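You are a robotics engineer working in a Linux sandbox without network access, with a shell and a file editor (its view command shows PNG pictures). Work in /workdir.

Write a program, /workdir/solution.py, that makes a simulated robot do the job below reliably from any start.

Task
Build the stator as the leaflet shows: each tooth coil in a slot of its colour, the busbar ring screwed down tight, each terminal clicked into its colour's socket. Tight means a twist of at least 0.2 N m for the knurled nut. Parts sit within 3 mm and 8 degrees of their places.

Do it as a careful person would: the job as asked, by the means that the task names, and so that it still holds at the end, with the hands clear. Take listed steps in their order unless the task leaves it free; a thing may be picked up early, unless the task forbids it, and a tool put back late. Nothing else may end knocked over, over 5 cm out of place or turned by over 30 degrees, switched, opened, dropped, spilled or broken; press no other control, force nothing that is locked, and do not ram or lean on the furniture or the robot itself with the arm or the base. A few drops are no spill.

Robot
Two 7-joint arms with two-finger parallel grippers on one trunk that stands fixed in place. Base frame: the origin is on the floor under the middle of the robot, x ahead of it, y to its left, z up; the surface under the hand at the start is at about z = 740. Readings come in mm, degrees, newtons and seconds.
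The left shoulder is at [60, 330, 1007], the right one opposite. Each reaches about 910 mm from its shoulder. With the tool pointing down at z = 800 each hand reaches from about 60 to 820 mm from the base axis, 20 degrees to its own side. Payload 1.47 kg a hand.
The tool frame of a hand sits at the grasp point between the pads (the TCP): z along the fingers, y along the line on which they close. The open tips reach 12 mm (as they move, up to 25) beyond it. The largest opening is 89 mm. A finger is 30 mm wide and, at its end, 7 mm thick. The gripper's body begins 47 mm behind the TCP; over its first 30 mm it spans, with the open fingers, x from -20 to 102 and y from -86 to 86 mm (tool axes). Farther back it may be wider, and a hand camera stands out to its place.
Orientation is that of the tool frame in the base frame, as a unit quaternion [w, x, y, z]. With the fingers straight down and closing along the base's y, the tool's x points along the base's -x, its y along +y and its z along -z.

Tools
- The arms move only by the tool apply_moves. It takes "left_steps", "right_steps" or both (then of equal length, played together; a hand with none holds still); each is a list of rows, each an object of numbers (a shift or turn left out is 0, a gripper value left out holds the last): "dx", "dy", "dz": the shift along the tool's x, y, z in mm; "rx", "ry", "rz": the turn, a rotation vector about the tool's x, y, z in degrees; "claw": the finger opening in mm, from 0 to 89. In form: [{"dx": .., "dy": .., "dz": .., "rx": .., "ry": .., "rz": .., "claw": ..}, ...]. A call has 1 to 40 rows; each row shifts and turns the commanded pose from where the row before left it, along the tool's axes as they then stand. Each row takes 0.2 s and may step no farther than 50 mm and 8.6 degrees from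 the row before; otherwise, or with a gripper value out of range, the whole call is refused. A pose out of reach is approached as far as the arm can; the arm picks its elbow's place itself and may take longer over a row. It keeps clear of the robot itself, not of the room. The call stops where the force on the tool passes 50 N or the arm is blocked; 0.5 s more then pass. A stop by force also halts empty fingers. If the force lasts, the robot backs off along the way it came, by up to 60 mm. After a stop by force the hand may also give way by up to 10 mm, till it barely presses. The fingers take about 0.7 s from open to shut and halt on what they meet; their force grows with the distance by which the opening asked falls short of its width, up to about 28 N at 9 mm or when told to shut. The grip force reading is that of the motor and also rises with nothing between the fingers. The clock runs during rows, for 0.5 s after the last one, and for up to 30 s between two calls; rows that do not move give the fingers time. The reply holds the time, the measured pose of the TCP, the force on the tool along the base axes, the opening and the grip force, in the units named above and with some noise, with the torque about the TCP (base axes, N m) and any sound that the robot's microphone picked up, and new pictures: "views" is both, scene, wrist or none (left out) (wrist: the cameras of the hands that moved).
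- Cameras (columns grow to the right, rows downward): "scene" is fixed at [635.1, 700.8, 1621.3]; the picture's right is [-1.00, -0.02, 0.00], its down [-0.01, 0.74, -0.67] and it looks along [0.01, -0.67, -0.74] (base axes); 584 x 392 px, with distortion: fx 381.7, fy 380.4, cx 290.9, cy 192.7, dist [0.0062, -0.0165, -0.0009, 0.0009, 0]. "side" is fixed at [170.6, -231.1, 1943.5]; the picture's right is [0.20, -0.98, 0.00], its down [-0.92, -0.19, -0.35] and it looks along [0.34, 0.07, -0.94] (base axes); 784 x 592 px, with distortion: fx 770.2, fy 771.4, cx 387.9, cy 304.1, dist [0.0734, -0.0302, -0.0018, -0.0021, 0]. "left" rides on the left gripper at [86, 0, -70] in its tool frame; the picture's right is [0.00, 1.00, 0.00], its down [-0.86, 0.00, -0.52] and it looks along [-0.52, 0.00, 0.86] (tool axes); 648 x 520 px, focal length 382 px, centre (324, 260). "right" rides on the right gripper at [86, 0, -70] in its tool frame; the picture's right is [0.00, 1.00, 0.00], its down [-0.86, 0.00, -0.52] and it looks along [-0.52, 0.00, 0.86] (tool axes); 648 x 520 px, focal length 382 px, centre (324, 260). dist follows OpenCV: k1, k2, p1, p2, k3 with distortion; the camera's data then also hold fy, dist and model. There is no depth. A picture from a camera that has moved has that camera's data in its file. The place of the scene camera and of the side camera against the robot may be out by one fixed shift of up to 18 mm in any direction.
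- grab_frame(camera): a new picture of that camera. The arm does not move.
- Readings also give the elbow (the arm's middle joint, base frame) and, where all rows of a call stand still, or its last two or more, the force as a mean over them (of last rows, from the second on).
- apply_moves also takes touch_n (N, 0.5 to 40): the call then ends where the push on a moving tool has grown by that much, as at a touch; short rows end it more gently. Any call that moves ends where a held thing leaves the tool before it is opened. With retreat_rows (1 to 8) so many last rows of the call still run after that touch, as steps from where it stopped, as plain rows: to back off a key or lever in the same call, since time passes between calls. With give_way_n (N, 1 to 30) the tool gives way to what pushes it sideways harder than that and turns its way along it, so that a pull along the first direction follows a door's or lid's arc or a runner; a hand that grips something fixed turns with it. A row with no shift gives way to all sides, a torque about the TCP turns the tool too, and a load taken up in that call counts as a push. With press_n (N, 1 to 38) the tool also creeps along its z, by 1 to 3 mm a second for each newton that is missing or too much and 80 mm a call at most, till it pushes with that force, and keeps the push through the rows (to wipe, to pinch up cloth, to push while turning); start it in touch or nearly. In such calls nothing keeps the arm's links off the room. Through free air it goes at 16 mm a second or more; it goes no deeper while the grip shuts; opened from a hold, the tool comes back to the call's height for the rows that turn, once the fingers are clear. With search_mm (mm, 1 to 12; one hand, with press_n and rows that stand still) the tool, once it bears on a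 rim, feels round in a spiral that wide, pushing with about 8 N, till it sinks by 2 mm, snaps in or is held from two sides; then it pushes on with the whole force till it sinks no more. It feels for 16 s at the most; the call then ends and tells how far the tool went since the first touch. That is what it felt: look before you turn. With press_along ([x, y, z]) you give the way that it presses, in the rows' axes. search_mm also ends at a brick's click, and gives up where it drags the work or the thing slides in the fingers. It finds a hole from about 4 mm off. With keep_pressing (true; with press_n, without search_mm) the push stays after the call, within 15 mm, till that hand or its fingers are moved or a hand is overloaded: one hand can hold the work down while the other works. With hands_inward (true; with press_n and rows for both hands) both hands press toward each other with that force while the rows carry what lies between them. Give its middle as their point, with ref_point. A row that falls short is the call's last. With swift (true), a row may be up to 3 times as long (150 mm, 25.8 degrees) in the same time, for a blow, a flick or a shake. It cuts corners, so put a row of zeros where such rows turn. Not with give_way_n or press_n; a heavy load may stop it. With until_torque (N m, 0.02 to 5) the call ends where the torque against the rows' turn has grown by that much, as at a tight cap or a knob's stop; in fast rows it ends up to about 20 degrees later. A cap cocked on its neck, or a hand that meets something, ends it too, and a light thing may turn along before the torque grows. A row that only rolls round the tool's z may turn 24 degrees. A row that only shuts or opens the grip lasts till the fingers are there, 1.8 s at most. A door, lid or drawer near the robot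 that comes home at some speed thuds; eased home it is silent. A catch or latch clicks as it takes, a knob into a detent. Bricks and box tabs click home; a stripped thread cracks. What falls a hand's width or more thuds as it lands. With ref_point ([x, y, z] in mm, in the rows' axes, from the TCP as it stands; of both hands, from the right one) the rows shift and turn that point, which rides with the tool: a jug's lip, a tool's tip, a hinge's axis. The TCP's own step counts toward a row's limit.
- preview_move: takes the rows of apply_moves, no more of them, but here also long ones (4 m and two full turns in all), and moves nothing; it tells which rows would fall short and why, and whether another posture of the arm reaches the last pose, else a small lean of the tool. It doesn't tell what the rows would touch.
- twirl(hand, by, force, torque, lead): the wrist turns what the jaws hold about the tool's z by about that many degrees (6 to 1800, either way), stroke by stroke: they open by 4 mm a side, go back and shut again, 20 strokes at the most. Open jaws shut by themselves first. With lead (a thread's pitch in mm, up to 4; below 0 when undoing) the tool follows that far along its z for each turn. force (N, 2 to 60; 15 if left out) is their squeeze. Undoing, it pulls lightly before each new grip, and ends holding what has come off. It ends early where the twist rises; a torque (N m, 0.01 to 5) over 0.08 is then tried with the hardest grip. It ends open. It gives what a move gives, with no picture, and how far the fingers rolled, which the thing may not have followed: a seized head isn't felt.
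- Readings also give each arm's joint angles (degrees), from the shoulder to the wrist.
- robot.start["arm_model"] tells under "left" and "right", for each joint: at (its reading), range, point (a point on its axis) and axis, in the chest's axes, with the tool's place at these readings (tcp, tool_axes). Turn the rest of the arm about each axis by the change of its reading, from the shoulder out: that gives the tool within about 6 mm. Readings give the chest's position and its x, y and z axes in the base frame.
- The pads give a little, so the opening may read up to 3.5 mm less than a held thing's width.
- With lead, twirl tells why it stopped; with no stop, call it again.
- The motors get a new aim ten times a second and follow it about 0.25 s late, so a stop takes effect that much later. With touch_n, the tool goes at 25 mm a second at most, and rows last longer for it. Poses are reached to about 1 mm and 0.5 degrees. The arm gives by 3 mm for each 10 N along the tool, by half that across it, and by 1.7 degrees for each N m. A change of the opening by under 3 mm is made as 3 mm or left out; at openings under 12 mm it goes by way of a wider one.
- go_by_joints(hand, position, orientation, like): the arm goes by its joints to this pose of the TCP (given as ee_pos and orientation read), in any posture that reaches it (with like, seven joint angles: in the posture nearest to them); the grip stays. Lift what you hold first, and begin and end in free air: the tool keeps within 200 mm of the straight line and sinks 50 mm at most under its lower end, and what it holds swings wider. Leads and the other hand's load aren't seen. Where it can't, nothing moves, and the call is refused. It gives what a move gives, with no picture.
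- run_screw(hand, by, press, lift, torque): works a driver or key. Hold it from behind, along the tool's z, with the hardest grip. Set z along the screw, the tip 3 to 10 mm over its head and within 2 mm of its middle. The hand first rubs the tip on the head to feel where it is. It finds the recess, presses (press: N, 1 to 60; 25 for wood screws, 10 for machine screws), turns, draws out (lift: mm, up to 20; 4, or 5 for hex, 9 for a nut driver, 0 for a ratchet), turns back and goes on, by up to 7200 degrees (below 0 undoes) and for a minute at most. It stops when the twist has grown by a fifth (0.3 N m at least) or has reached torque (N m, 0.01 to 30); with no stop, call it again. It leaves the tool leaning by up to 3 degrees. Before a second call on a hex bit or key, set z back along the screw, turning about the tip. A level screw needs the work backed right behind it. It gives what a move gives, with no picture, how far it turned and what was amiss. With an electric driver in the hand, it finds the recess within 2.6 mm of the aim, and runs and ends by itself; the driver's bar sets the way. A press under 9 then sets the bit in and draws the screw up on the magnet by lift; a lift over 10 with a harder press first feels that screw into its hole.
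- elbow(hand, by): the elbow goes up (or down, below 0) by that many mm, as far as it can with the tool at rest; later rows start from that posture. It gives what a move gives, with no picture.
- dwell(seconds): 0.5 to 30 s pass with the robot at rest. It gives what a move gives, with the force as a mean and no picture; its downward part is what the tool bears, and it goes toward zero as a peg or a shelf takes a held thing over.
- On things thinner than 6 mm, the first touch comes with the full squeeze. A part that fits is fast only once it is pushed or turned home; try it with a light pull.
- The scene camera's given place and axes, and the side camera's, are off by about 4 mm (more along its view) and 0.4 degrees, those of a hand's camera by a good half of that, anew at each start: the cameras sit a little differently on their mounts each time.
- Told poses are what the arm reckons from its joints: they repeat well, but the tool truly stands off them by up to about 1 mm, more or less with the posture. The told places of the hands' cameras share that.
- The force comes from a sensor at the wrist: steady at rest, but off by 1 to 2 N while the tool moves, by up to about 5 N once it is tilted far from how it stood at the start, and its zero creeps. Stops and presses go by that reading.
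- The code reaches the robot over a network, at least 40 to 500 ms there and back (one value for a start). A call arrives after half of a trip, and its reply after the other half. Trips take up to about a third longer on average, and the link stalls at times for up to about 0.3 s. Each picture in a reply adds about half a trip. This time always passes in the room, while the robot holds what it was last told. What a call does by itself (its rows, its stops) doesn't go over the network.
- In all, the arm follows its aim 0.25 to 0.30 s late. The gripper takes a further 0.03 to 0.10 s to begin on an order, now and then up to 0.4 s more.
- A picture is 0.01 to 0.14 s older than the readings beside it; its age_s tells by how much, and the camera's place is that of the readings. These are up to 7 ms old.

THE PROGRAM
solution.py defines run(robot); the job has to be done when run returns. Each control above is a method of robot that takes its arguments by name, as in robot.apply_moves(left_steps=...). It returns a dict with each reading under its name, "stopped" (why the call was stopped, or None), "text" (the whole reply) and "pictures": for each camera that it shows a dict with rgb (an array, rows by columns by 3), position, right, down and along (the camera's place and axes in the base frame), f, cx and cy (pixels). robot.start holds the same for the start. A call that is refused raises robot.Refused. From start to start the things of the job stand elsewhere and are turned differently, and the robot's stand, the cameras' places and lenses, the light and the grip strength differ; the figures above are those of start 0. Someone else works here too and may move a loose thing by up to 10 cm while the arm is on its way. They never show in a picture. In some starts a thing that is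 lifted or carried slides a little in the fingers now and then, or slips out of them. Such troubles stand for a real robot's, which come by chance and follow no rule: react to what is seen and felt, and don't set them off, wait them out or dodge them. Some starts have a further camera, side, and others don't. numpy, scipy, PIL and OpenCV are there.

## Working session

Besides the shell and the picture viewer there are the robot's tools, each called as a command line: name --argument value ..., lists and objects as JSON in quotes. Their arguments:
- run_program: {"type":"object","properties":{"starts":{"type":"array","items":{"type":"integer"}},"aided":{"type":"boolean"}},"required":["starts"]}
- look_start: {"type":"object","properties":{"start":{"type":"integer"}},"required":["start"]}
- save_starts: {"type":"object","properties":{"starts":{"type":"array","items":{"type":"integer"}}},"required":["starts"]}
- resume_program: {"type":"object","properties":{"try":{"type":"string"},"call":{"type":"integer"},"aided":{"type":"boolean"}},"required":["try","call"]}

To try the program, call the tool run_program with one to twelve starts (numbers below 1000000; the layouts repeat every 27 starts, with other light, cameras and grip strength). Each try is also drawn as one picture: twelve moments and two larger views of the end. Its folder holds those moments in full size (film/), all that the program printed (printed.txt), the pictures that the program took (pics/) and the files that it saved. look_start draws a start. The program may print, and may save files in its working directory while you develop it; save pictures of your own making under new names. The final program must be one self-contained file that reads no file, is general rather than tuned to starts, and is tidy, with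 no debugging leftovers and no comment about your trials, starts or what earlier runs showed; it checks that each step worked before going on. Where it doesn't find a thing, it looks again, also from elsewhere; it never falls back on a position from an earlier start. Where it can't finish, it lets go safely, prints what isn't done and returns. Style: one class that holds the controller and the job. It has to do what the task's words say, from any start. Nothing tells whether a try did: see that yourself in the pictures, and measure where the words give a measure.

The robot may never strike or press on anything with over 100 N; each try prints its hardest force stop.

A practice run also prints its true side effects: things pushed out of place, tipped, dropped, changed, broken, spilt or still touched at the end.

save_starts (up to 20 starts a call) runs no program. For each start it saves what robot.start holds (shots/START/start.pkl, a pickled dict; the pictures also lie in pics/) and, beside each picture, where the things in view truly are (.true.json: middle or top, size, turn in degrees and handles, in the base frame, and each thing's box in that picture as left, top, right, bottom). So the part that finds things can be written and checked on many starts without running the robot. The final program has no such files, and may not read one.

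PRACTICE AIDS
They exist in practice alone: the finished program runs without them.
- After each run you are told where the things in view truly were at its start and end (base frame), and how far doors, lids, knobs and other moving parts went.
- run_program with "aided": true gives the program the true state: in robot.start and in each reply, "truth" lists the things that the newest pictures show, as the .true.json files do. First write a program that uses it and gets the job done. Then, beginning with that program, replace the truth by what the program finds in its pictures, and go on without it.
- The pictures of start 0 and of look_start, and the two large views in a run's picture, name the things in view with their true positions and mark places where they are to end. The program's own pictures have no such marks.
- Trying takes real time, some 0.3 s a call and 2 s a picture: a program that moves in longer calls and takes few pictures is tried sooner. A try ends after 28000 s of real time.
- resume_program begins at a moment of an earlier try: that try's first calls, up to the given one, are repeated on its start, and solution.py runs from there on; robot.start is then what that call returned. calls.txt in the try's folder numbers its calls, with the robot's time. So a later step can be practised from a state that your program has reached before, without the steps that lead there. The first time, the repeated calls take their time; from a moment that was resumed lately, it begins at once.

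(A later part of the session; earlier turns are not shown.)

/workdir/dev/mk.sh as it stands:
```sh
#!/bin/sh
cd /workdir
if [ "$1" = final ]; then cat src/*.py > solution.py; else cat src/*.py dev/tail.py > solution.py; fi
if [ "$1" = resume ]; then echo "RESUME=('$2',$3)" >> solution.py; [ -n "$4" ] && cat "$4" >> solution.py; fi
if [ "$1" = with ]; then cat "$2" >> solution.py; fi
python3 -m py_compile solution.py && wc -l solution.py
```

run_program --starts '[1000,1001,1002,1003,1004,1005,1006,1007,1008,1009]'

```text
start 1000: the program ran to its end; ended at 1332 s after 495 calls; force stops 0; side effects: none; picture: runs/034_start1000/film.png
truly, at the start (base frame, mm): red tooth coil middle [723.0, -69.0, 771.0], turned -118.0 degrees; yellow tooth coil middle [431.0, -272.0, 771.0], turned 28.0 degrees; blue tooth coil middle [736.0, 372.0, 771.0], turned -153.0 degrees; red tooth coil middle [730.0, -155.0, 771.0], turned 24.0 degrees; yellow tooth coil middle [562.0, 337.0, 771.0], turned -7.0 degrees; blue tooth coil middle [615.0, 271.0, 771.0], turned -83.0 degrees; red tooth coil middle [747.0, 18.0, 771.0], turned -159.0 degrees; yellow tooth coil middle [567.0, 79.0, 771.0], turned -97.0 degrees; blue tooth coil middle [666.0, -278.0, 771.0], turned -65.0 degrees; busbar ring middle [721.0, -458.0, 746.0], turned -88.0 degrees; knurled nut middle [451.0, 90.0, 747.0], turned -138.0 degrees; knurled nut middle [481.0, 180.0, 747.0], turned -14.0 degrees; red terminal middle [591.0, 439.0, 747.0], turned -38.0 degrees; yellow terminal middle [634.0, 90.0, 747.0], turned -119.0 degrees; blue terminal middle [802.0, 197.0, 747.0], turned -137.0 degrees; terminal holder middle [715.0, 160.0, 747.0], turned -90.0 degrees
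truly, at the end (base frame, mm): red tooth coil middle [556.0, -139.0, 785.0], turned -118.0 degrees; yellow tooth coil middle [537.0, -84.0, 785.0], turned 160.0 degrees; blue tooth coil middle [588.0, -54.0, 785.0], turned 79.0 degrees; red tooth coil middle [557.0, -60.0, 785.0], turned 120.0 degrees; yellow tooth coil middle [616.0, -70.0, 785.0], turned 41.0 degrees; blue tooth coil middle [537.0, -116.0, 785.0], turned -160.0 degrees; red tooth coil middle [627.0, -100.0, 785.0], turned 0.0 degrees; yellow tooth coil middle [588.0, -145.0, 785.0], turned -80.0 degrees; blue tooth coil middle [616.0, -129.0, 785.0], turned -41.0 degrees; busbar ring middle [594.0, -105.0, 822.0], turned -90.0 degrees; knurled nut middle [580.0, -10.0, 835.0], turned 166.0 degrees; knurled nut middle [580.0, -200.0, 835.0], turned -88.0 degrees; red terminal middle [653.0, -68.0, 835.0], turned 91.0 degrees; yellow terminal middle [653.0, -100.0, 835.0], turned 109.0 degrees; blue terminal middle [653.0, -132.0, 835.0], turned -111.0 degrees
Trouble: the coil slipped out of the fingers
Trouble: the coil does not lie as it was last seen
Trouble: the terminal does not click
The stator is built.

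start 1001: the program ran to its end; ended at 1164 s after 407 calls; force stops 0; side effects: none; picture: runs/034_start1001/film.png
truly, at the start (base frame, mm): red tooth coil middle [599.0, 329.0, 771.0], turned -85.0 degrees; yellow tooth coil middle [612.0, -544.0, 771.0], turned -42.0 degrees; blue tooth coil middle [421.0, 93.0, 771.0], turned 52.0 degrees; red tooth coil middle [565.0, -324.0, 771.0], turned -166.0 degrees; yellow tooth coil middle [560.0, 246.0, 771.0], turned -150.0 degrees; blue tooth coil middle [602.0, 436.0, 771.0], turned -82.0 degrees; red tooth coil middle [779.0, 345.0, 771.0], turned -141.0 degrees; yellow tooth coil middle [618.0, 87.0, 771.0], turned 62.0 degrees; blue tooth coil middle [496.0, -242.0, 771.0], turned -75.0 degrees; busbar ring middle [687.0, -352.0, 746.0], turned 84.0 degrees; knurled nut middle [712.0, 38.0, 747.0], turned 172.0 degrees; knurled nut middle [741.0, 261.0, 747.0], turned -36.0 degrees; red terminal middle [592.0, 193.0, 747.0], turned -128.0 degrees; yellow terminal middle [658.0, 327.0, 747.0], turned 119.0 degrees; blue terminal middle [777.0, 199.0, 747.0], turned 135.0 degrees; terminal holder middle [715.0, 160.0, 747.0], turned -90.0 degrees
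truly, at the end (base frame, mm): red tooth coil middle [557.0, -140.0, 785.0], turned -120.0 degrees; yellow tooth coil middle [588.0, -145.0, 785.0], turned -80.0 degrees; blue tooth coil middle [588.0, -55.0, 785.0], turned 80.0 degrees; red tooth coil middle [557.0, -60.0, 785.0], turned 119.0 degrees; yellow tooth coil middle [615.0, -70.0, 785.0], turned 39.0 degrees; blue tooth coil middle [537.0, -116.0, 785.0], turned -161.0 degrees; red tooth coil middle [627.0, -100.0, 785.0], turned 0.0 degrees; yellow tooth coil middle [537.0, -84.0, 785.0], turned 160.0 degrees; blue tooth coil middle [615.0, -130.0, 785.0], turned -39.0 degrees; busbar ring middle [593.0, -104.0, 822.0], turned -90.0 degrees; knurled nut middle [580.0, -200.0, 835.0], turned 108.0 degrees; knurled nut middle [580.0, -10.0, 835.0], turned -142.0 degrees; red terminal middle [652.0, -67.0, 835.0], turned 91.0 degrees; yellow terminal middle [652.0, -99.0, 835.0], turned 90.0 degrees; blue terminal middle [652.0, -131.0, 835.0], turned -120.0 degrees
The stator is built.

start 1002: the program ran to its end; ended at 1080 s after 392 calls; force stops 0; side effects: none; picture: runs/034_start1002/film.png
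truly, at the start (base frame, mm): red tooth coil middle [530.0, -42.0, 771.0], turned -77.0 degrees; yellow tooth coil middle [772.0, 41.0, 771.0], turned 157.0 degrees; blue tooth coil middle [345.0, 170.0, 771.0], turned -19.0 degrees; red tooth coil middle [397.0, -35.0, 771.0], turned 90.0 degrees; yellow tooth coil middle [775.0, 503.0, 771.0], turned -86.0 degrees; blue tooth coil middle [737.0, 245.0, 771.0], turned -7.0 degrees; red tooth coil middle [705.0, 136.0, 771.0], turned 46.0 degrees; yellow tooth coil middle [530.0, 543.0, 771.0], turned 139.0 degrees; blue tooth coil middle [704.0, -1.0, 771.0], turned 123.0 degrees; busbar ring middle [615.0, -289.0, 746.0], turned 133.0 degrees; knurled nut middle [652.0, 301.0, 747.0], turned 58.0 degrees; knurled nut middle [438.0, 385.0, 747.0], turned -153.0 degrees; red terminal middle [774.0, 334.0, 747.0], turned -174.0 degrees; yellow terminal middle [684.0, 485.0, 747.0], turned 23.0 degrees; blue terminal middle [515.0, 242.0, 747.0], turned 6.0 degrees
truly, at the end (base frame, mm): red tooth coil middle [557.0, 60.0, 785.0], turned -120.0 degrees; yellow tooth coil middle [536.0, 116.0, 785.0], turned 160.0 degrees; blue tooth coil middle [589.0, 146.0, 785.0], turned 82.0 degrees; red tooth coil middle [626.0, 100.0, 785.0], turned -1.0 degrees; yellow tooth coil middle [588.0, 54.0, 785.0], turned -80.0 degrees; blue tooth coil middle [615.0, 70.0, 785.0], turned -38.0 degrees; red tooth coil middle [557.0, 140.0, 785.0], turned 120.0 degrees; yellow tooth coil middle [615.0, 130.0, 785.0], turned 40.0 degrees; blue tooth coil middle [536.0, 84.0, 785.0], turned -160.0 degrees; busbar ring middle [593.0, 96.0, 822.0], turned -90.0 degrees; knurled nut middle [580.0, 190.0, 835.0], turned 18.0 degrees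; knurled nut middle [580.0, 0.0, 835.0], turned 155.0 degrees; red terminal middle [652.0, 133.0, 835.0], turned 109.0 degrees; yellow terminal middle [652.0, 101.0, 835.0], turned 132.0 degrees; blue terminal middle [652.0, 69.0, 835.0], turned -104.0 degrees
Trouble: the coil does not lie as it was last seen
The stator is built.

start 1003: the program ran to its end; ended at 1148 s after 420 calls; force stops 0; side effects: none; picture: runs/034_start1003/film.png
truly, at the start (base frame, mm): red tooth coil middle [618.0, 301.0, 771.0], turned 149.0 degrees; yellow tooth coil middle [562.0, -100.0, 771.0], turned -59.0 degrees; blue tooth coil middle [739.0, 178.0, 771.0], turned -74.0 degrees; red tooth coil middle [680.0, -95.0, 771.0], turned 173.0 degrees; yellow tooth coil middle [563.0, 542.0, 771.0], turned 3.0 degrees; blue tooth coil middle [849.0, 386.0, 771.0], turned -86.0 degrees; red tooth coil middle [629.0, -60.0, 771.0], turned 99.0 degrees; yellow tooth coil middle [611.0, 398.0, 771.0], turned -2.0 degrees; blue tooth coil middle [746.0, -15.0, 771.0], turned 103.0 degrees; busbar ring middle [720.0, -268.0, 746.0], turned 154.0 degrees; knurled nut middle [571.0, 492.0, 747.0], turned 174.0 degrees; knurled nut middle [536.0, 364.0, 747.0], turned 23.0 degrees; red terminal middle [721.0, 59.0, 747.0], turned 101.0 degrees; yellow terminal middle [365.0, 428.0, 747.0], turned 177.0 degrees; blue terminal middle [758.0, 487.0, 747.0], turned 175.0 degrees; terminal holder middle [715.0, 360.0, 747.0], turned -90.0 degrees
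truly, at the end (base frame, mm): red tooth coil middle [557.0, 140.0, 785.0], turned 120.0 degrees; yellow tooth coil middle [588.0, 54.0, 785.0], turned -80.0 degrees; blue tooth coil middle [537.0, 84.0, 785.0], turned -161.0 degrees; red tooth coil middle [627.0, 100.0, 785.0], turned 0.0 degrees; yellow tooth coil middle [537.0, 116.0, 785.0], turned 161.0 degrees; blue tooth coil middle [615.0, 70.0, 785.0], turned -39.0 degrees; red tooth coil middle [556.0, 60.0, 785.0], turned -119.0 degrees; yellow tooth coil middle [615.0, 130.0, 785.0], turned 38.0 degrees; blue tooth coil middle [588.0, 146.0, 785.0], turned 79.0 degrees; busbar ring middle [594.0, 96.0, 822.0], turned -90.0 degrees; knurled nut middle [580.0, 0.0, 835.0], turned 108.0 degrees; knurled nut middle [580.0, 190.0, 835.0], turned -13.0 degrees; red terminal middle [653.0, 133.0, 835.0], turned -174.0 degrees; yellow terminal middle [653.0, 101.0, 835.0], turned 128.0 degrees; blue terminal middle [653.0, 69.0, 835.0], turned -142.0 degrees
The stator is built.

start 1004: the program ran to its end; ended at 1609 s after 437 calls; force stops 0; side effects: none; picture: runs/034_start1004/film.png
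truly, at the start (base frame, mm): red tooth coil middle [441.0, 247.0, 771.0], turned -46.0 degrees; yellow tooth coil middle [559.0, -358.0, 771.0], turned -88.0 degrees; blue tooth coil middle [768.0, 284.0, 771.0], turned 16.0 degrees; red tooth coil middle [742.0, -36.0, 771.0], turned 144.0 degrees; yellow tooth coil middle [727.0, 37.0, 771.0], turned -108.0 degrees; blue tooth coil middle [510.0, 265.0, 771.0], turned 164.0 degrees; red tooth coil middle [604.0, -244.0, 771.0], turned 151.0 degrees; yellow tooth coil middle [408.0, 72.0, 771.0], turned 93.0 degrees; blue tooth coil middle [740.0, -154.0, 771.0], turned 77.0 degrees; busbar ring middle [699.0, -441.0, 746.0], turned 93.0 degrees; knurled nut middle [579.0, 369.0, 747.0], turned -119.0 degrees; knurled nut middle [847.0, 338.0, 747.0], turned 63.0 degrees; red terminal middle [638.0, 338.0, 747.0], turned 85.0 degrees; yellow terminal middle [740.0, -98.0, 747.0], turned 39.0 degrees; blue terminal middle [671.0, 260.0, 747.0], turned -111.0 degrees; terminal holder middle [715.0, 160.0, 747.0], turned -90.0 degrees
truly, at the end (base frame, mm): red tooth coil middle [557.0, -140.0, 785.0], turned -120.0 degrees; yellow tooth coil middle [588.0, -145.0, 785.0], turned -80.0 degrees; blue tooth coil middle [616.0, -129.0, 785.0], turned -40.0 degrees; red tooth coil middle [626.0, -100.0, 785.0], turned 0.0 degrees; yellow tooth coil middle [615.0, -70.0, 785.0], turned 40.0 degrees; blue tooth coil middle [588.0, -54.0, 785.0], turned 81.0 degrees; red tooth coil middle [557.0, -60.0, 785.0], turned 120.0 degrees; yellow tooth coil middle [537.0, -84.0, 785.0], turned 160.0 degrees; blue tooth coil middle [536.0, -116.0, 785.0], turned -160.0 degrees; busbar ring middle [593.0, -104.0, 822.0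], turned -90.0 degrees; knurled nut middle [580.0, -10.0, 835.0], turned 178.0 degrees; knurled nut middle [580.0, -200.0, 835.0], turned -72.0 degrees; red terminal middle [652.0, -67.0, 835.0], turned 91.0 degrees; yellow terminal middle [652.0, -99.0, 835.0], turned 126.0 degrees; blue terminal middle [652.0, -131.0, 835.0], turned -102.0 degrees
The stator is built.

start 1005: the program ran to its end; ended at 1151 s after 360 calls; force stops 0; side effects: none; picture: runs/034_start1005/film.png
truly, at the start (base frame, mm): red tooth coil middle [614.0, 221.0, 771.0], turned 114.0 degrees; yellow tooth coil middle [723.0, -211.0, 771.0], turned -99.0 degrees; blue tooth coil middle [393.0, 31.0, 771.0], turned 41.0 degrees; red tooth coil middle [488.0, -292.0, 771.0], turned -154.0 degrees; yellow tooth coil middle [773.0, -108.0, 771.0], turned 77.0 degrees; blue tooth coil middle [831.0, 207.0, 771.0], turned -108.0 degrees; red tooth coil middle [607.0, 348.0, 771.0], turned 165.0 degrees; yellow tooth coil middle [515.0, 129.0, 771.0], turned -126.0 degrees; blue tooth coil middle [487.0, -388.0, 771.0], turned -147.0 degrees; busbar ring middle [722.0, -461.0, 746.0], turned -55.0 degrees; knurled nut middle [401.0, 86.0, 747.0], turned -39.0 degrees; knurled nut middle [719.0, 385.0, 747.0], turned 101.0 degrees; red terminal middle [597.0, 116.0, 747.0], turned -67.0 degrees; yellow terminal middle [716.0, 33.0, 747.0], turned -153.0 degrees; blue terminal middle [663.0, 360.0, 747.0], turned 59.0 degrees
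truly, at the end (base frame, mm): red tooth coil middle [557.0, -60.0, 785.0], turned 119.0 degrees; yellow tooth coil middle [588.0, -145.0, 785.0], turned -79.0 degrees; blue tooth coil middle [588.0, -55.0, 785.0], turned 80.0 degrees; red tooth coil middle [557.0, -140.0, 785.0], turned -120.0 degrees; yellow tooth coil middle [615.0, -70.0, 785.0], turned 39.0 degrees; blue tooth coil middle [537.0, -116.0, 785.0], turned -160.0 degrees; red tooth coil middle [626.0, -100.0, 785.0], turned 0.0 degrees; yellow tooth coil middle [536.0, -84.0, 785.0], turned 160.0 degrees; blue tooth coil middle [616.0, -129.0, 785.0], turned -40.0 degrees; busbar ring middle [594.0, -105.0, 822.0], turned -90.0 degrees; knurled nut middle [580.0, -200.0, 835.0], turned -111.0 degrees; knurled nut middle [580.0, -10.0, 835.0], turned 54.0 degrees; red terminal middle [653.0, -68.0, 835.0], turned 89.0 degrees; yellow terminal middle [653.0, -100.0, 835.0], turned 66.0 degrees; blue terminal middle [653.0, -132.0, 835.0], turned -164.0 degrees
The stator is built.

start 1006: the program ran to its end; ended at 1309 s after 451 calls; force stops 0; side effects: none; picture: runs/034_start1006/film.png
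truly, at the start (base frame, mm): red tooth coil middle [355.0, 53.0, 771.0], turned 21.0 degrees; yellow tooth coil middle [589.0, -451.0, 771.0], turned 5.0 degrees; blue tooth coil middle [842.0, 137.0, 771.0], turned 31.0 degrees; red tooth coil middle [508.0, -280.0, 771.0], turned 6.0 degrees; yellow tooth coil middle [585.0, 145.0, 771.0], turned -47.0 degrees; blue tooth coil middle [475.0, 284.0, 771.0], turned 10.0 degrees; red tooth coil middle [555.0, 255.0, 771.0], turned -99.0 degrees; yellow tooth coil middle [657.0, 318.0, 771.0], turned -70.0 degrees; blue tooth coil middle [435.0, -265.0, 771.0], turned 71.0 degrees; busbar ring middle [723.0, -401.0, 746.0], turned -90.0 degrees; knurled nut middle [734.0, 382.0, 747.0], turned -125.0 degrees; knurled nut middle [749.0, 258.0, 747.0], turned -88.0 degrees; red terminal middle [532.0, 100.0, 747.0], turned 132.0 degrees; yellow terminal middle [730.0, -3.0, 747.0], turned 169.0 degrees; blue terminal middle [643.0, 150.0, 747.0], turned -5.0 degrees
truly, at the end (base frame, mm): red tooth coil middle [557.0, -140.0, 785.0], turned -120.0 degrees; yellow tooth coil middle [588.0, -145.0, 785.0], turned -79.0 degrees; blue tooth coil middle [616.0, -129.0, 785.0], turned -40.0 degrees; red tooth coil middle [557.0, -60.0, 785.0], turned 119.0 degrees; yellow tooth coil middle [616.0, -70.0, 785.0], turned 40.0 degrees; blue tooth coil middle [537.0, -116.0, 785.0], turned -160.0 degrees; red tooth coil middle [627.0, -100.0, 785.0], turned 0.0 degrees; yellow tooth coil middle [537.0, -84.0, 785.0], turned 160.0 degrees; blue tooth coil middle [589.0, -54.0, 785.0], turned 81.0 degrees; busbar ring middle [594.0, -105.0, 822.0], turned -90.0 degrees; knurled nut middle [580.0, -10.0, 835.0], turned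 176.0 degrees; knurled nut middle [580.0, -200.0, 835.0], turned 141.0 degrees; red terminal middle [653.0, -68.0, 835.0], turned 137.0 degrees; yellow terminal middle [653.0, -100.0, 835.0], turned 74.0 degrees; blue terminal middle [653.0, -132.0, 835.0], turned -90.0 degrees
Trouble: the coil slipped out of the fingers
Trouble: the coil slipped out of the fingers
Trouble: the ring slipped out of the fingers
The stator is built.

start 1007: the program ran to its end; ended at 1456 s after 494 calls; force stops 0; side effects: none; picture: runs/034_start1007/film.png
truly, at the start (base frame, mm): red tooth coil middle [630.0, 212.0, 771.0], turned -31.0 degrees; yellow tooth coil middle [700.0, -138.0, 771.0], turned -62.0 degrees; blue tooth coil middle [894.0, 292.0, 771.0], turned -33.0 degrees; red tooth coil middle [423.0, -211.0, 771.0], turned -44.0 degrees; yellow tooth coil middle [707.0, 381.0, 771.0], turned -141.0 degrees; blue tooth coil middle [780.0, 237.0, 771.0], turned -114.0 degrees; red tooth coil middle [752.0, 151.0, 771.0], turned -113.0 degrees; yellow tooth coil middle [733.0, 81.0, 771.0], turned 72.0 degrees; blue tooth coil middle [359.0, -278.0, 771.0], turned 122.0 degrees; busbar ring middle [729.0, -358.0, 746.0], turned 114.0 degrees; knurled nut middle [592.0, 493.0, 747.0], turned -123.0 degrees; knurled nut middle [434.0, 307.0, 747.0], turned -116.0 degrees; red terminal middle [782.0, 293.0, 747.0], turned -171.0 degrees; yellow terminal middle [615.0, 330.0, 747.0], turned -104.0 degrees; blue terminal middle [779.0, -25.0, 747.0], turned 145.0 degrees
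truly, at the end (base frame, mm): red tooth coil middle [557.0, 40.0, 785.0], turned 120.0 degrees; yellow tooth coil middle [588.0, -46.0, 785.0], turned -81.0 degrees; blue tooth coil middle [615.0, -29.0, 785.0], turned -41.0 degrees; red tooth coil middle [627.0, 0.0, 785.0], turned 0.0 degrees; yellow tooth coil middle [537.0, 16.0, 785.0], turned 159.0 degrees; blue tooth coil middle [537.0, -16.0, 785.0], turned -160.0 degrees; red tooth coil middle [556.0, -40.0, 785.0], turned -118.0 degrees; yellow tooth coil middle [615.0, 30.0, 785.0], turned 40.0 degrees; blue tooth coil middle [588.0, 46.0, 785.0], turned 79.0 degrees; busbar ring middle [593.0, -4.0, 822.0], turned -90.0 degrees; knurled nut middle [580.0, 90.0, 835.0], turned 164.0 degrees; knurled nut middle [580.0, -100.0, 835.0], turned 43.0 degrees; red terminal middle [652.0, 33.0, 835.0], turned -34.0 degrees; yellow terminal middle [652.0, 1.0, 835.0], turned 75.0 degrees; blue terminal middle [652.0, -31.0, 835.0], turned -76.0 degrees
Trouble: the coil slipped out of the fingers
Trouble: the coil slipped out of the fingers
Trouble: the coil slipped out of the fingers
Trouble: the nut slipped out of the fingers
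Trouble: the terminal slipped out of the fingers
The stator is built.

start 1008: the program ran to its end; ended at 1199 s after 508 calls; force stops 0; side effects: none; picture: runs/034_start1008/film.png
truly, at the start (base frame, mm): red tooth coil middle [455.0, 234.0, 771.0], turned 49.0 degrees; yellow tooth coil middle [696.0, -163.0, 771.0], turned -160.0 degrees; blue tooth coil middle [583.0, 270.0, 771.0], turned -64.0 degrees; red tooth coil middle [708.0, 50.0, 771.0], turned 128.0 degrees; yellow tooth coil middle [516.0, 347.0, 771.0], turned -172.0 degrees; blue tooth coil middle [799.0, 495.0, 771.0], turned -171.0 degrees; red tooth coil middle [494.0, -114.0, 771.0], turned 56.0 degrees; yellow tooth coil middle [797.0, 386.0, 771.0], turned 21.0 degrees; blue tooth coil middle [590.0, -150.0, 771.0], turned 72.0 degrees; busbar ring middle [633.0, -405.0, 746.0], turned 72.0 degrees; knurled nut middle [549.0, 437.0, 747.0], turned -64.0 degrees; knurled nut middle [597.0, 570.0, 747.0], turned 177.0 degrees; red terminal middle [623.0, 423.0, 747.0], turned -144.0 degrees; yellow terminal middle [714.0, 445.0, 747.0], turned -91.0 degrees; blue terminal middle [577.0, 326.0, 747.0], turned 158.0 degrees
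truly, at the end (base frame, mm): red tooth coil middle [557.0, 90.0, 785.0], turned 119.0 degrees; yellow tooth coil middle [588.0, 5.0, 785.0], turned -80.0 degrees; blue tooth coil middle [588.0, 96.0, 785.0], turned 80.0 degrees; red tooth coil middle [557.0, 10.0, 785.0], turned -120.0 degrees; yellow tooth coil middle [616.0, 80.0, 785.0], turned 41.0 degrees; blue tooth coil middle [537.0, 34.0, 785.0], turned -159.0 degrees; red tooth coil middle [626.0, 49.0, 785.0], turned 2.0 degrees; yellow tooth coil middle [536.0, 65.0, 785.0], turned 159.0 degrees; blue tooth coil middle [615.0, 21.0, 785.0], turned -41.0 degrees; busbar ring middle [593.0, 46.0, 822.0], turned -90.0 degrees; knurled nut middle [580.0, 140.0, 835.0], turned -130.0 degrees; knurled nut middle [580.0, -50.0, 835.0], turned 96.0 degrees; red terminal middle [652.0, 83.0, 835.0], turned 114.0 degrees; yellow terminal middle [652.0, 51.0, 835.0], turned 41.0 degrees; blue terminal middle [652.0, 19.0, 835.0], turned -76.0 degrees
Trouble: the coil slipped out of the fingers
Trouble: the chosen grip does not reach the coil
Trouble: the ring slipped out of the fingers
Trouble: the terminal slipped out of the fingers
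The stator is built.

start 1009: the program ran to its end; ended at 1352 s after 494 calls; force stops 0; side effects: none; picture: runs/034_start1009/film.png
truly, at the start (base frame, mm): red tooth coil middle [777.0, 153.0, 771.0], turned -120.0 degrees; yellow tooth coil middle [578.0, -356.0, 771.0], turned 158.0 degrees; blue tooth coil middle [462.0, 86.0, 771.0], turned -132.0 degrees; red tooth coil middle [440.0, -238.0, 771.0], turned -113.0 degrees; yellow tooth coil middle [739.0, -88.0, 771.0], turned -108.0 degrees; blue tooth coil middle [752.0, 52.0, 771.0], turned 175.0 degrees; red tooth coil middle [511.0, 299.0, 771.0], turned -152.0 degrees; yellow tooth coil middle [579.0, 330.0, 771.0], turned -108.0 degrees; blue tooth coil middle [427.0, -376.0, 771.0], turned 41.0 degrees; busbar ring middle [648.0, -544.0, 746.0], turned 40.0 degrees; knurled nut middle [790.0, 219.0, 747.0], turned 68.0 degrees; knurled nut middle [579.0, 104.0, 747.0], turned -126.0 degrees; red terminal middle [645.0, 138.0, 747.0], turned 33.0 degrees; yellow terminal middle [663.0, -270.0, 747.0], turned -101.0 degrees; blue terminal middle [596.0, 48.0, 747.0], turned 162.0 degrees
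truly, at the end (base frame, mm): red tooth coil middle [557.0, -140.0, 785.0], turned -121.0 degrees; yellow tooth coil middle [615.0, -70.0, 785.0], turned 39.0 degrees; blue tooth coil middle [537.0, -116.0, 785.0], turned -159.0 degrees; red tooth coil middle [626.0, -100.0, 785.0], turned 0.0 degrees; yellow tooth coil middle [588.0, -145.0, 785.0], turned -80.0 degrees; blue tooth coil middle [616.0, -129.0, 785.0], turned -40.0 degrees; red tooth coil middle [557.0, -59.0, 785.0], turned 120.0 degrees; yellow tooth coil middle [537.0, -84.0, 785.0], turned 158.0 degrees; blue tooth coil middle [588.0, -54.0, 785.0], turned 79.0 degrees; busbar ring middle [594.0, -104.0, 822.0], turned -90.0 degrees; knurled nut middle [580.0, -200.0, 835.0], turned -2.0 degrees; knurled nut middle [580.0, -10.0, 835.0], turned -146.0 degrees; red terminal middle [653.0, -67.0, 835.0], turned 100.0 degrees; yellow terminal middle [653.0, -99.0, 835.0], turned 114.0 degrees; blue terminal middle [653.0, -131.0, 835.0], turned -118.0 degrees
Trouble: the coil slipped out of the fingers
Trouble: the coil slipped out of the fingers
Trouble: the fingers did not get a proper hold of the terminal
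The stator is built.
```

View /workdir/runs/034_start1000/film.png

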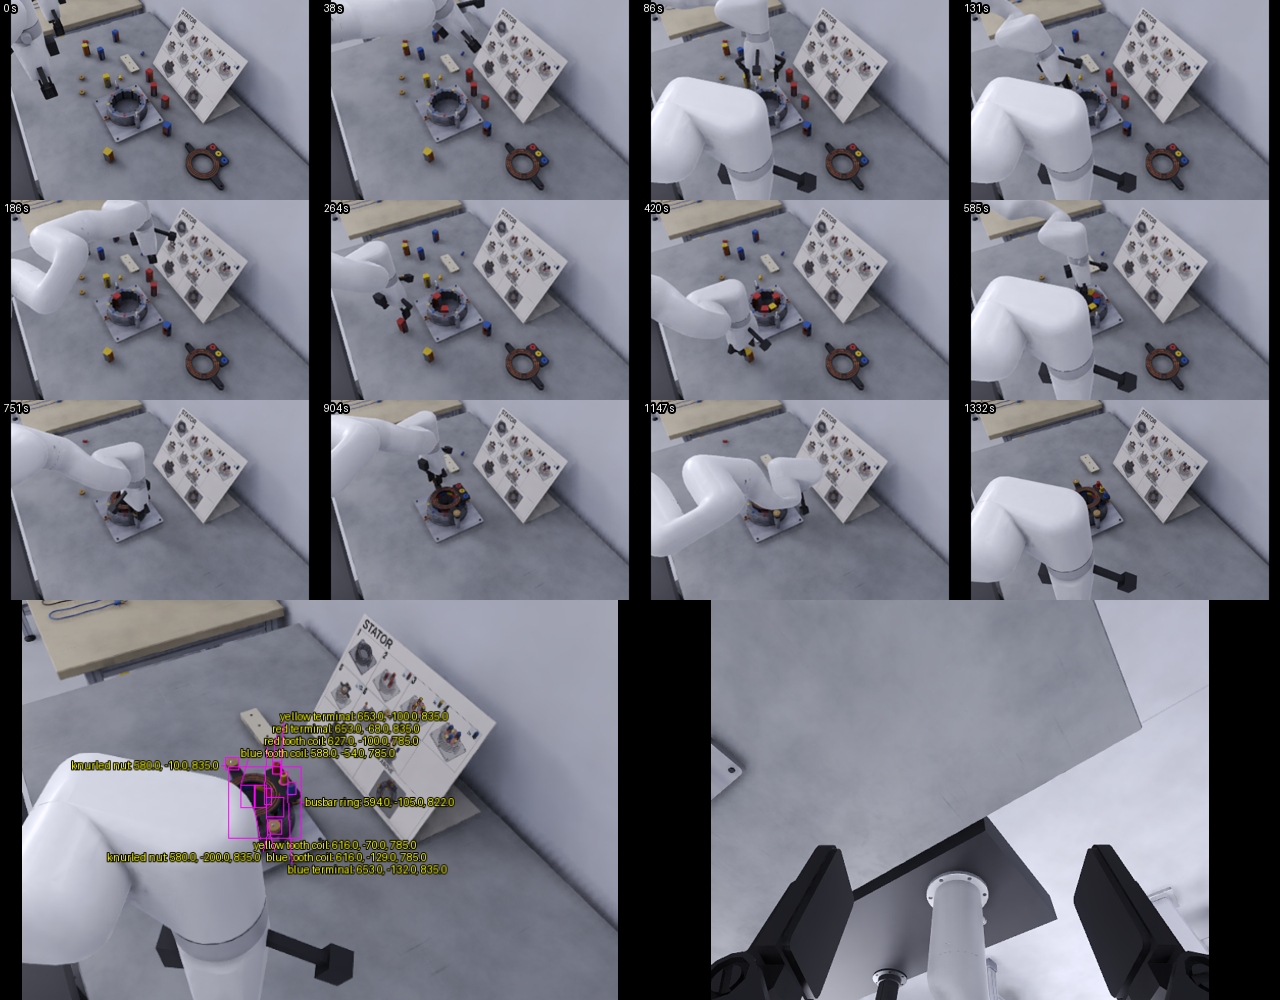

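```bash
cd /workdir; ls runs/034_start1000 runs/034_start1000/pics | tr '\n' ' ' | cut -c1-1500; echo; cat runs/034_start1000/printed.txt | cut -c1-200; tail -130 runs/034_start1000/calls.txt | cut -c1-170 | head -100
```

```text
runs/034_start1000: calls.txt film film.png pics printed.txt solution.py  runs/034_start1000/pics: 000_left.json 000_left.png 000_right.json 000_right.png 000_scene.json 000_scene.png 000_side.json 000_side.png 008_left.json 008_left.png 010_left.json 010_left.png 013_left.json 013_left.png 015_left.json 015_left.png 019_right.json 019_right.png 021_right.json 021_right.png 024_right.json 024_right.png 027_right.json 027_right.png 031_right.json 031_right.png 033_right.json 033_right.png 036_right.json 036_right.png 038_right.json 038_right.png 041_right.json 041_right.png 044_right.json 044_right.png 055_left.json 055_left.png 058_left.json 058_left.png 062_left.json 062_left.png 064_left.json 064_left.png 067_left.json 067_left.png 071_left.json 071_left.png 083_right.json 083_right.png 116_right.json 116_right.png 136_left.json 136_left.png 153_right.json 153_right.png 165_right.json 165_right.png 170_right.json 170_right.png 174_right.json 174_right.png 178_right.json 178_right.png 196_right.json 196_right.png 214_right.json 214_right.png 218_right.json 218_right.png 235_right.json 235_right.png 254_left.json 254_left.png 271_left.json 271_left.png 290_right.json 290_right.png 309_left.json 309_left.png 327_right.json 327_right.png 341_right.json 341_right.png 358_right.json 358_right.png 387_right.json 387_right.png 431_left.json 431_left.png 449_right.json 449_right.png 456_right.json 456_right.png 468_left.json 468_left.png 475_left.json 475_left.png 491_right.json 491

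Trouble: the coil slipped out of the fingers
Trouble: the coil does not lie as it was last seen
Trouble: the terminal does not click
The stator is built.
366 1035.0 s apply_moves
367 1080.0 s twirl
368 1081.1 s apply_moves
369 1082.1 s apply_moves
370 1084.7 s apply_moves
371 1086.1 s apply_moves
372 1088.4 s go_by_joints
373 1091.5 s go_by_joints
374 1093.6 s apply_moves
375 1094.6 s apply_moves
376 1096.7 s apply_moves
377 1097.9 s apply_moves
378 1100.1 s apply_moves
379 1101.6 s apply_moves
380 1102.9 s apply_moves
381 1107.9 s apply_moves
382 1109.1 s apply_moves
383 1111.2 s apply_moves
384 1112.4 s apply_moves
385 1114.3 s apply_moves
386 1116.6 s go_by_joints
387 1117.9 s go_by_joints
388 1119.4 s go_by_joints
389 1122.1 s go_by_joints
390 1124.2 s go_by_joints
391 1126.4 s go_by_joints
392 1127.8 s apply_moves
393 1128.8 s apply_moves
394 1131.1 s apply_moves
395 1132.5 s apply_moves
396 1134.7 s apply_moves
397 1136.2 s apply_moves
398 1137.5 s apply_moves
399 1144.1 s apply_moves
400 1145.1 s apply_moves
401 1147.2 s apply_moves
402 1149.3 s apply_moves
403 1151.8 s apply_moves
404 1153.0 s apply_moves
405 1154.2 s apply_moves
406 1155.3 s apply_moves
407 1158.8 s go_by_joints
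408 1161.8 s go_by_joints
409 1164.2 s go_by_joints
410 1165.8 s apply_moves
411 1166.8 s apply_moves
412 1168.9 s apply_moves
413 1170.1 s apply_moves
414 1172.3 s apply_moves
415 1173.8 s apply_moves
416 1175.1 s apply_moves
417 1183.5 s apply_moves
418 1184.5 s apply_moves
419 1186.0 s apply_moves
420 1188.1 s apply_moves
421 1191.3 s apply_moves
422 1194.5 s apply_moves
423 1198.1 s apply_moves
424 1206.6 s apply_moves
425 1207.8 s apply_moves
426 1209.8 s apply_moves
427 1211.1 s apply_moves
428 1212.9 s apply_moves
429 1215.3 s go_by_joints
430 1217.7 s go_by_joints
431 1220.7 s go_by_joints
432 1222.4 s apply_moves
433 1223.4 s apply_moves
434 1227.0 s go_by_joints
435 1229.2 s go_by_joints
436 1232.2 s go_by_joints
437 1233.6 s apply_moves
438 1235.5 s apply_moves
439 1237.0 s apply_moves
440 1238.3 s apply_moves
441 1240.5 s apply_moves
442 1241.7 s apply_moves
443 1243.0 s apply_moves
444 1251.4 s apply_moves
445 1252.5 s apply_moves
446 1253.9 s apply_moves
447 1255.9 s apply_moves
448 1256.9 s apply_moves
449 1258.0 s apply_moves
450 1259.5 s apply_moves
451 1260.6 s apply_moves
452 1261.6 s apply_moves
453 1263.3 s apply_moves
454 1264.3 s apply_moves
455 1265.3 s apply_moves
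456 1266.9 s apply_moves
457 1267.9 s apply_moves
458 1268.9 s apply_moves
459 1270.5 s apply_moves
460 1271.5 s apply_moves
461 1272.6 s apply_moves
462 1274.1 s apply_moves
463 1275.2 s apply_moves
464 1276.2 s apply_moves
465 1277.8 s apply_moves
```

```bash
cd /workdir && echo >> src/50_plan.py && dev/mk.sh
```

```text
1717 solution.py
```

run_program --starts '[1000]' --aided true

```text
start 1000: the program ran to its end; ended at 1296 s after 452 calls; force stops 0; side effects: none; picture: runs/035_start1000/film.png
truly, at the start (base frame, mm): red tooth coil middle [723.0, -69.0, 771.0], turned -118.0 degrees; yellow tooth coil middle [431.0, -272.0, 771.0], turned 28.0 degrees; blue tooth coil middle [736.0, 372.0, 771.0], turned -153.0 degrees; red tooth coil middle [730.0, -155.0, 771.0], turned 24.0 degrees; yellow tooth coil middle [562.0, 337.0, 771.0], turned -7.0 degrees; blue tooth coil middle [615.0, 271.0, 771.0], turned -83.0 degrees; red tooth coil middle [747.0, 18.0, 771.0], turned -159.0 degrees; yellow tooth coil middle [567.0, 79.0, 771.0], turned -97.0 degrees; blue tooth coil middle [666.0, -278.0, 771.0], turned -65.0 degrees; busbar ring middle [721.0, -458.0, 746.0], turned -88.0 degrees; knurled nut middle [451.0, 90.0, 747.0], turned -138.0 degrees; knurled nut middle [481.0, 180.0, 747.0], turned -14.0 degrees; red terminal middle [591.0, 439.0, 747.0], turned -38.0 degrees; yellow terminal middle [634.0, 90.0, 747.0], turned -119.0 degrees; blue terminal middle [802.0, 197.0, 747.0], turned -137.0 degrees; terminal holder middle [715.0, 160.0, 747.0], turned -90.0 degrees
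truly, at the end (base frame, mm): red tooth coil middle [557.0, -140.0, 785.0], turned -121.0 degrees; yellow tooth coil middle [537.0, -84.0, 785.0], turned 159.0 degrees; blue tooth coil middle [588.0, -54.0, 785.0], turned 78.0 degrees; red tooth coil middle [557.0, -59.0, 785.0], turned 120.0 degrees; yellow tooth coil middle [615.0, -70.0, 785.0], turned 39.0 degrees; blue tooth coil middle [537.0, -115.0, 785.0], turned -158.0 degrees; red tooth coil middle [627.0, -100.0, 785.0], turned 0.0 degrees; yellow tooth coil middle [588.0, -145.0, 785.0], turned -79.0 degrees; blue tooth coil middle [615.0, -129.0, 785.0], turned -39.0 degrees; busbar ring middle [593.0, -104.0, 822.0], turned -90.0 degrees; knurled nut middle [580.0, -10.0, 835.0], turned -176.0 degrees; knurled nut middle [580.0, -200.0, 835.0], turned -83.0 degrees; red terminal middle [652.0, -67.0, 835.0], turned 90.0 degrees; yellow terminal middle [652.0, -99.0, 835.0], turned -34.0 degrees; blue terminal middle [653.0, -131.0, 835.0], turned -79.0 degrees
The stator is built.
calls 452 t 1296 cpu 29 troubles 2
```

```bash
cd /workdir && cat > solution.py <<'E'
def run(robot):
    s=robot.start
    print(s['text'][:1200])
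    for h in('left','right'): print(s[h+'_ee_pos'],s[h+'_force'],s[h+'_grip_width'])
    r=robot.apply_moves(left_steps=[{'dz':0}],right_steps=[{'dz':0}],views='both')
    for t in r['truth']:
        if 'terminal' in t['name'] or 'ring' in t['name']: print(t['name'],t['centre'],t['tilt'],t['yaw'])
E
```

```text
(no output)
```

resume_program --try "034_start1000" --call 423 --aided true

```text
start 1000: the program ran to its end; ended at 1200 s after 1 calls; force stops 0; side effects: st ring is still touched; st yellow is still touched; picture: runs/036_start1000/film.png
truly, at the start (base frame, mm): red tooth coil middle [723.0, -69.0, 771.0], turned -118.0 degrees; yellow tooth coil middle [431.0, -272.0, 771.0], turned 28.0 degrees; blue tooth coil middle [736.0, 372.0, 771.0], turned -153.0 degrees; red tooth coil middle [730.0, -155.0, 771.0], turned 24.0 degrees; yellow tooth coil middle [562.0, 337.0, 771.0], turned -7.0 degrees; blue tooth coil middle [615.0, 271.0, 771.0], turned -83.0 degrees; red tooth coil middle [747.0, 18.0, 771.0], turned -159.0 degrees; yellow tooth coil middle [567.0, 79.0, 771.0], turned -97.0 degrees; blue tooth coil middle [666.0, -278.0, 771.0], turned -65.0 degrees; busbar ring middle [721.0, -458.0, 746.0], turned -88.0 degrees; knurled nut middle [451.0, 90.0, 747.0], turned -138.0 degrees; knurled nut middle [481.0, 180.0, 747.0], turned -14.0 degrees; red terminal middle [591.0, 439.0, 747.0], turned -38.0 degrees; yellow terminal middle [634.0, 90.0, 747.0], turned -119.0 degrees; blue terminal middle [802.0, 197.0, 747.0], turned -137.0 degrees; terminal holder middle [715.0, 160.0, 747.0], turned -90.0 degrees
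truly, at the end (base frame, mm): red tooth coil middle [556.0, -139.0, 785.0], turned -118.0 degrees; yellow tooth coil middle [537.0, -84.0, 785.0], turned 160.0 degrees; blue tooth coil middle [588.0, -54.0, 785.0], turned 79.0 degrees; red tooth coil middle [557.0, -60.0, 785.0], turned 120.0 degrees; yellow tooth coil middle [616.0, -70.0, 785.0], turned 41.0 degrees; blue tooth coil middle [537.0, -116.0, 785.0], turned -160.0 degrees; red tooth coil middle [627.0, -100.0, 785.0], turned 0.0 degrees; yellow tooth coil middle [588.0, -145.0, 785.0], turned -80.0 degrees; blue tooth coil middle [616.0, -129.0, 785.0], turned -41.0 degrees; busbar ring middle [594.0, -105.0, 822.0], turned -90.0 degrees; knurled nut middle [580.0, -10.0, 835.0], turned 166.0 degrees; knurled nut middle [580.0, -200.0, 835.0], turned -88.0 degrees; red terminal middle [591.0, 439.0, 747.0], turned -38.0 degrees; yellow terminal middle [653.0, -100.0, 835.0], turned 91.0 degrees; blue terminal middle [653.0, -132.0, 835.0], turned -111.0 degrees; leaflet middle [912.0, -99.0, 873.0], turned -90.0 degrees
time: 1198.1
left_ee_pos: [652.6, -79.7, 857.8]
left_orientation: [0.217, 0.673, 0.674, -0.214]
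left_force: [-0.7, -0.1, 3.0]
left_torque: [0.02, 0.05, 0.0]
left_grip_width: 14.8
left_grip_force: 25.5
left_joint angles: [41.7, 48.6, -22.8, 74.1, 60.8, 57.1, 84.6]
left_elbow: [262.0, 178.0, 1164.0]
right_ee_pos: [381.2, -559.6, 1087.3]
right_orientation: [0.0, 0.953, -0.302, 0.0]
right_force: [0.2, -0.4, 0.3]
right_torque: [0.07, 0.01, -0.03]
right_grip_width: 22.9
right_grip_force: 0.2
right_joint angles: [-34.4, -16.1, -1.0, 113.8, -0.3, 82.3, -0.1]
right_elbow: [34.0, -313.0, 1303.1]
left joints allow a turn about the tool's z of: [310.0, -90.0]
chest position: [-0.0, 0.1, 1006.9]
chest axes: [[1.0, 0.0, 0.0001], [0.0, 1.0, 0.0], [-0.0001, 0.0, 1.0]]
stopped in row 13 (left hand): the force on the tool changed by as much as was asked; the commanded pose now lies on the row's line, as far along as the tool got
[652.6, -79.7, 857.8] [-0.7, -0.1, 3.0] 14.8
[381.2, -559.6, 1087.3] [0.2, -0.4, 0.3] 22.9
busbar ring [594.0, -105.0, 822.0] 0 -90.0
red terminal [591.0, 439.0, 747.0] 90 -38.0
yellow terminal [653.0, -100.0, 835.0] 0 91.0
blue terminal [653.0, -132.0, 835.0] 0 -111.0
```

```bash
cd /workdir && cat > solution.py <<'E'
def run(robot):
    s=robot.start
    print([l for l in s['text'].split('\n') if not l.startswith(('left_','right_','chest'))], s.get('heard'))
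    print(s['left_ee_pos'],s['left_force'],s['left_grip_width'])
    r=robot.apply_moves(left_steps=[{'dz':0}],views='both')
    for t in r['truth']:
        if 'yellow terminal' in t['name']: print(t['name'],t['centre'],t['tilt'],t['yaw'])
E
grep -h -E "insert_terminal" runs/03[35]*/log.txt | grep -c heard; grep -h -o -E "heard[^|]*" runs/0*/log.txt | sort | uniq -c | sort -rn | head -20
```

```text
33
    180 heard: snap
     15 heard: thud
      1 heard: thud, thud
      1 heard: pop
```

resume_program --try "034_start1000" --call 421 --aided true

```text
start 1000: the program ran to its end; ended at 1193 s after 1 calls; force stops 0; side effects: st ring is still touched; st yellow is still touched; picture: runs/037_start1000/film.png
truly, at the start (base frame, mm): red tooth coil middle [723.0, -69.0, 771.0], turned -118.0 degrees; yellow tooth coil middle [431.0, -272.0, 771.0], turned 28.0 degrees; blue tooth coil middle [736.0, 372.0, 771.0], turned -153.0 degrees; red tooth coil middle [730.0, -155.0, 771.0], turned 24.0 degrees; yellow tooth coil middle [562.0, 337.0, 771.0], turned -7.0 degrees; blue tooth coil middle [615.0, 271.0, 771.0], turned -83.0 degrees; red tooth coil middle [747.0, 18.0, 771.0], turned -159.0 degrees; yellow tooth coil middle [567.0, 79.0, 771.0], turned -97.0 degrees; blue tooth coil middle [666.0, -278.0, 771.0], turned -65.0 degrees; busbar ring middle [721.0, -458.0, 746.0], turned -88.0 degrees; knurled nut middle [451.0, 90.0, 747.0], turned -138.0 degrees; knurled nut middle [481.0, 180.0, 747.0], turned -14.0 degrees; red terminal middle [591.0, 439.0, 747.0], turned -38.0 degrees; yellow terminal middle [634.0, 90.0, 747.0], turned -119.0 degrees; blue terminal middle [802.0, 197.0, 747.0], turned -137.0 degrees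; terminal holder middle [715.0, 160.0, 747.0], turned -90.0 degrees
truly, at the end (base frame, mm): red tooth coil middle [556.0, -139.0, 785.0], turned -118.0 degrees; yellow tooth coil middle [537.0, -84.0, 785.0], turned 160.0 degrees; blue tooth coil middle [588.0, -54.0, 785.0], turned 79.0 degrees; red tooth coil middle [557.0, -60.0, 785.0], turned 120.0 degrees; yellow tooth coil middle [616.0, -70.0, 785.0], turned 41.0 degrees; blue tooth coil middle [537.0, -116.0, 785.0], turned -160.0 degrees; red tooth coil middle [627.0, -100.0, 785.0], turned 0.0 degrees; yellow tooth coil middle [588.0, -145.0, 785.0], turned -80.0 degrees; blue tooth coil middle [616.0, -129.0, 785.0], turned -41.0 degrees; busbar ring middle [594.0, -105.0, 822.0], turned -90.0 degrees; knurled nut middle [580.0, -10.0, 835.0], turned 166.0 degrees; knurled nut middle [580.0, -200.0, 835.0], turned -88.0 degrees; red terminal middle [591.0, 439.0, 747.0], turned -38.0 degrees; yellow terminal middle [653.0, -100.0, 835.0], turned 91.0 degrees; blue terminal middle [653.0, -132.0, 835.0], turned -111.0 degrees; leaflet middle [912.0, -99.0, 873.0], turned -90.0 degrees
['time: 1191.3', "left joints allow a turn about the tool's z of: [310.0, -90.0]", "stopped in row 12 (left hand): the force on the tool changed by as much as was asked; the commanded pose now lies on the row's line, as far along as the tool got"] None
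[652.7, -79.7, 857.8] [-0.3, 0.2, 2.6] 14.8
yellow terminal [653.0, -100.0, 835.0] 0 91.0
```

resume_program --try "034_start1000" --call 420 --aided true

```text
start 1000: the program ran to its end; ended at 1190 s after 1 calls; force stops 0; side effects: st yellow is still touched; picture: runs/038_start1000/film.png
truly, at the start (base frame, mm): red tooth coil middle [723.0, -69.0, 771.0], turned -118.0 degrees; yellow tooth coil middle [431.0, -272.0, 771.0], turned 28.0 degrees; blue tooth coil middle [736.0, 372.0, 771.0], turned -153.0 degrees; red tooth coil middle [730.0, -155.0, 771.0], turned 24.0 degrees; yellow tooth coil middle [562.0, 337.0, 771.0], turned -7.0 degrees; blue tooth coil middle [615.0, 271.0, 771.0], turned -83.0 degrees; red tooth coil middle [747.0, 18.0, 771.0], turned -159.0 degrees; yellow tooth coil middle [567.0, 79.0, 771.0], turned -97.0 degrees; blue tooth coil middle [666.0, -278.0, 771.0], turned -65.0 degrees; busbar ring middle [721.0, -458.0, 746.0], turned -88.0 degrees; knurled nut middle [451.0, 90.0, 747.0], turned -138.0 degrees; knurled nut middle [481.0, 180.0, 747.0], turned -14.0 degrees; red terminal middle [591.0, 439.0, 747.0], turned -38.0 degrees; yellow terminal middle [634.0, 90.0, 747.0], turned -119.0 degrees; blue terminal middle [802.0, 197.0, 747.0], turned -137.0 degrees; terminal holder middle [715.0, 160.0, 747.0], turned -90.0 degrees
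truly, at the end (base frame, mm): red tooth coil middle [556.0, -139.0, 785.0], turned -118.0 degrees; yellow tooth coil middle [537.0, -84.0, 785.0], turned 160.0 degrees; blue tooth coil middle [588.0, -54.0, 785.0], turned 79.0 degrees; red tooth coil middle [557.0, -60.0, 785.0], turned 120.0 degrees; yellow tooth coil middle [616.0, -70.0, 785.0], turned 41.0 degrees; blue tooth coil middle [537.0, -116.0, 785.0], turned -160.0 degrees; red tooth coil middle [627.0, -100.0, 785.0], turned 0.0 degrees; yellow tooth coil middle [588.0, -145.0, 785.0], turned -80.0 degrees; blue tooth coil middle [616.0, -129.0, 785.0], turned -41.0 degrees; busbar ring middle [594.0, -105.0, 822.0], turned -90.0 degrees; knurled nut middle [580.0, -10.0, 835.0], turned 166.0 degrees; knurled nut middle [580.0, -200.0, 835.0], turned -88.0 degrees; red terminal middle [591.0, 439.0, 747.0], turned -38.0 degrees; yellow terminal middle [653.0, -99.0, 838.0], turned 91.0 degrees; blue terminal middle [653.0, -132.0, 835.0], turned -111.0 degrees; leaflet middle [912.0, -99.0, 873.0], turned -90.0 degrees
['time: 1188.1', "left joints allow a turn about the tool's z of: [310.0, -90.0]"] None
[652.3, -79.0, 860.7] [1.3, -1.0, 0.9] 14.8
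yellow terminal [653.0, -99.0, 838.0] 3 91.0
```

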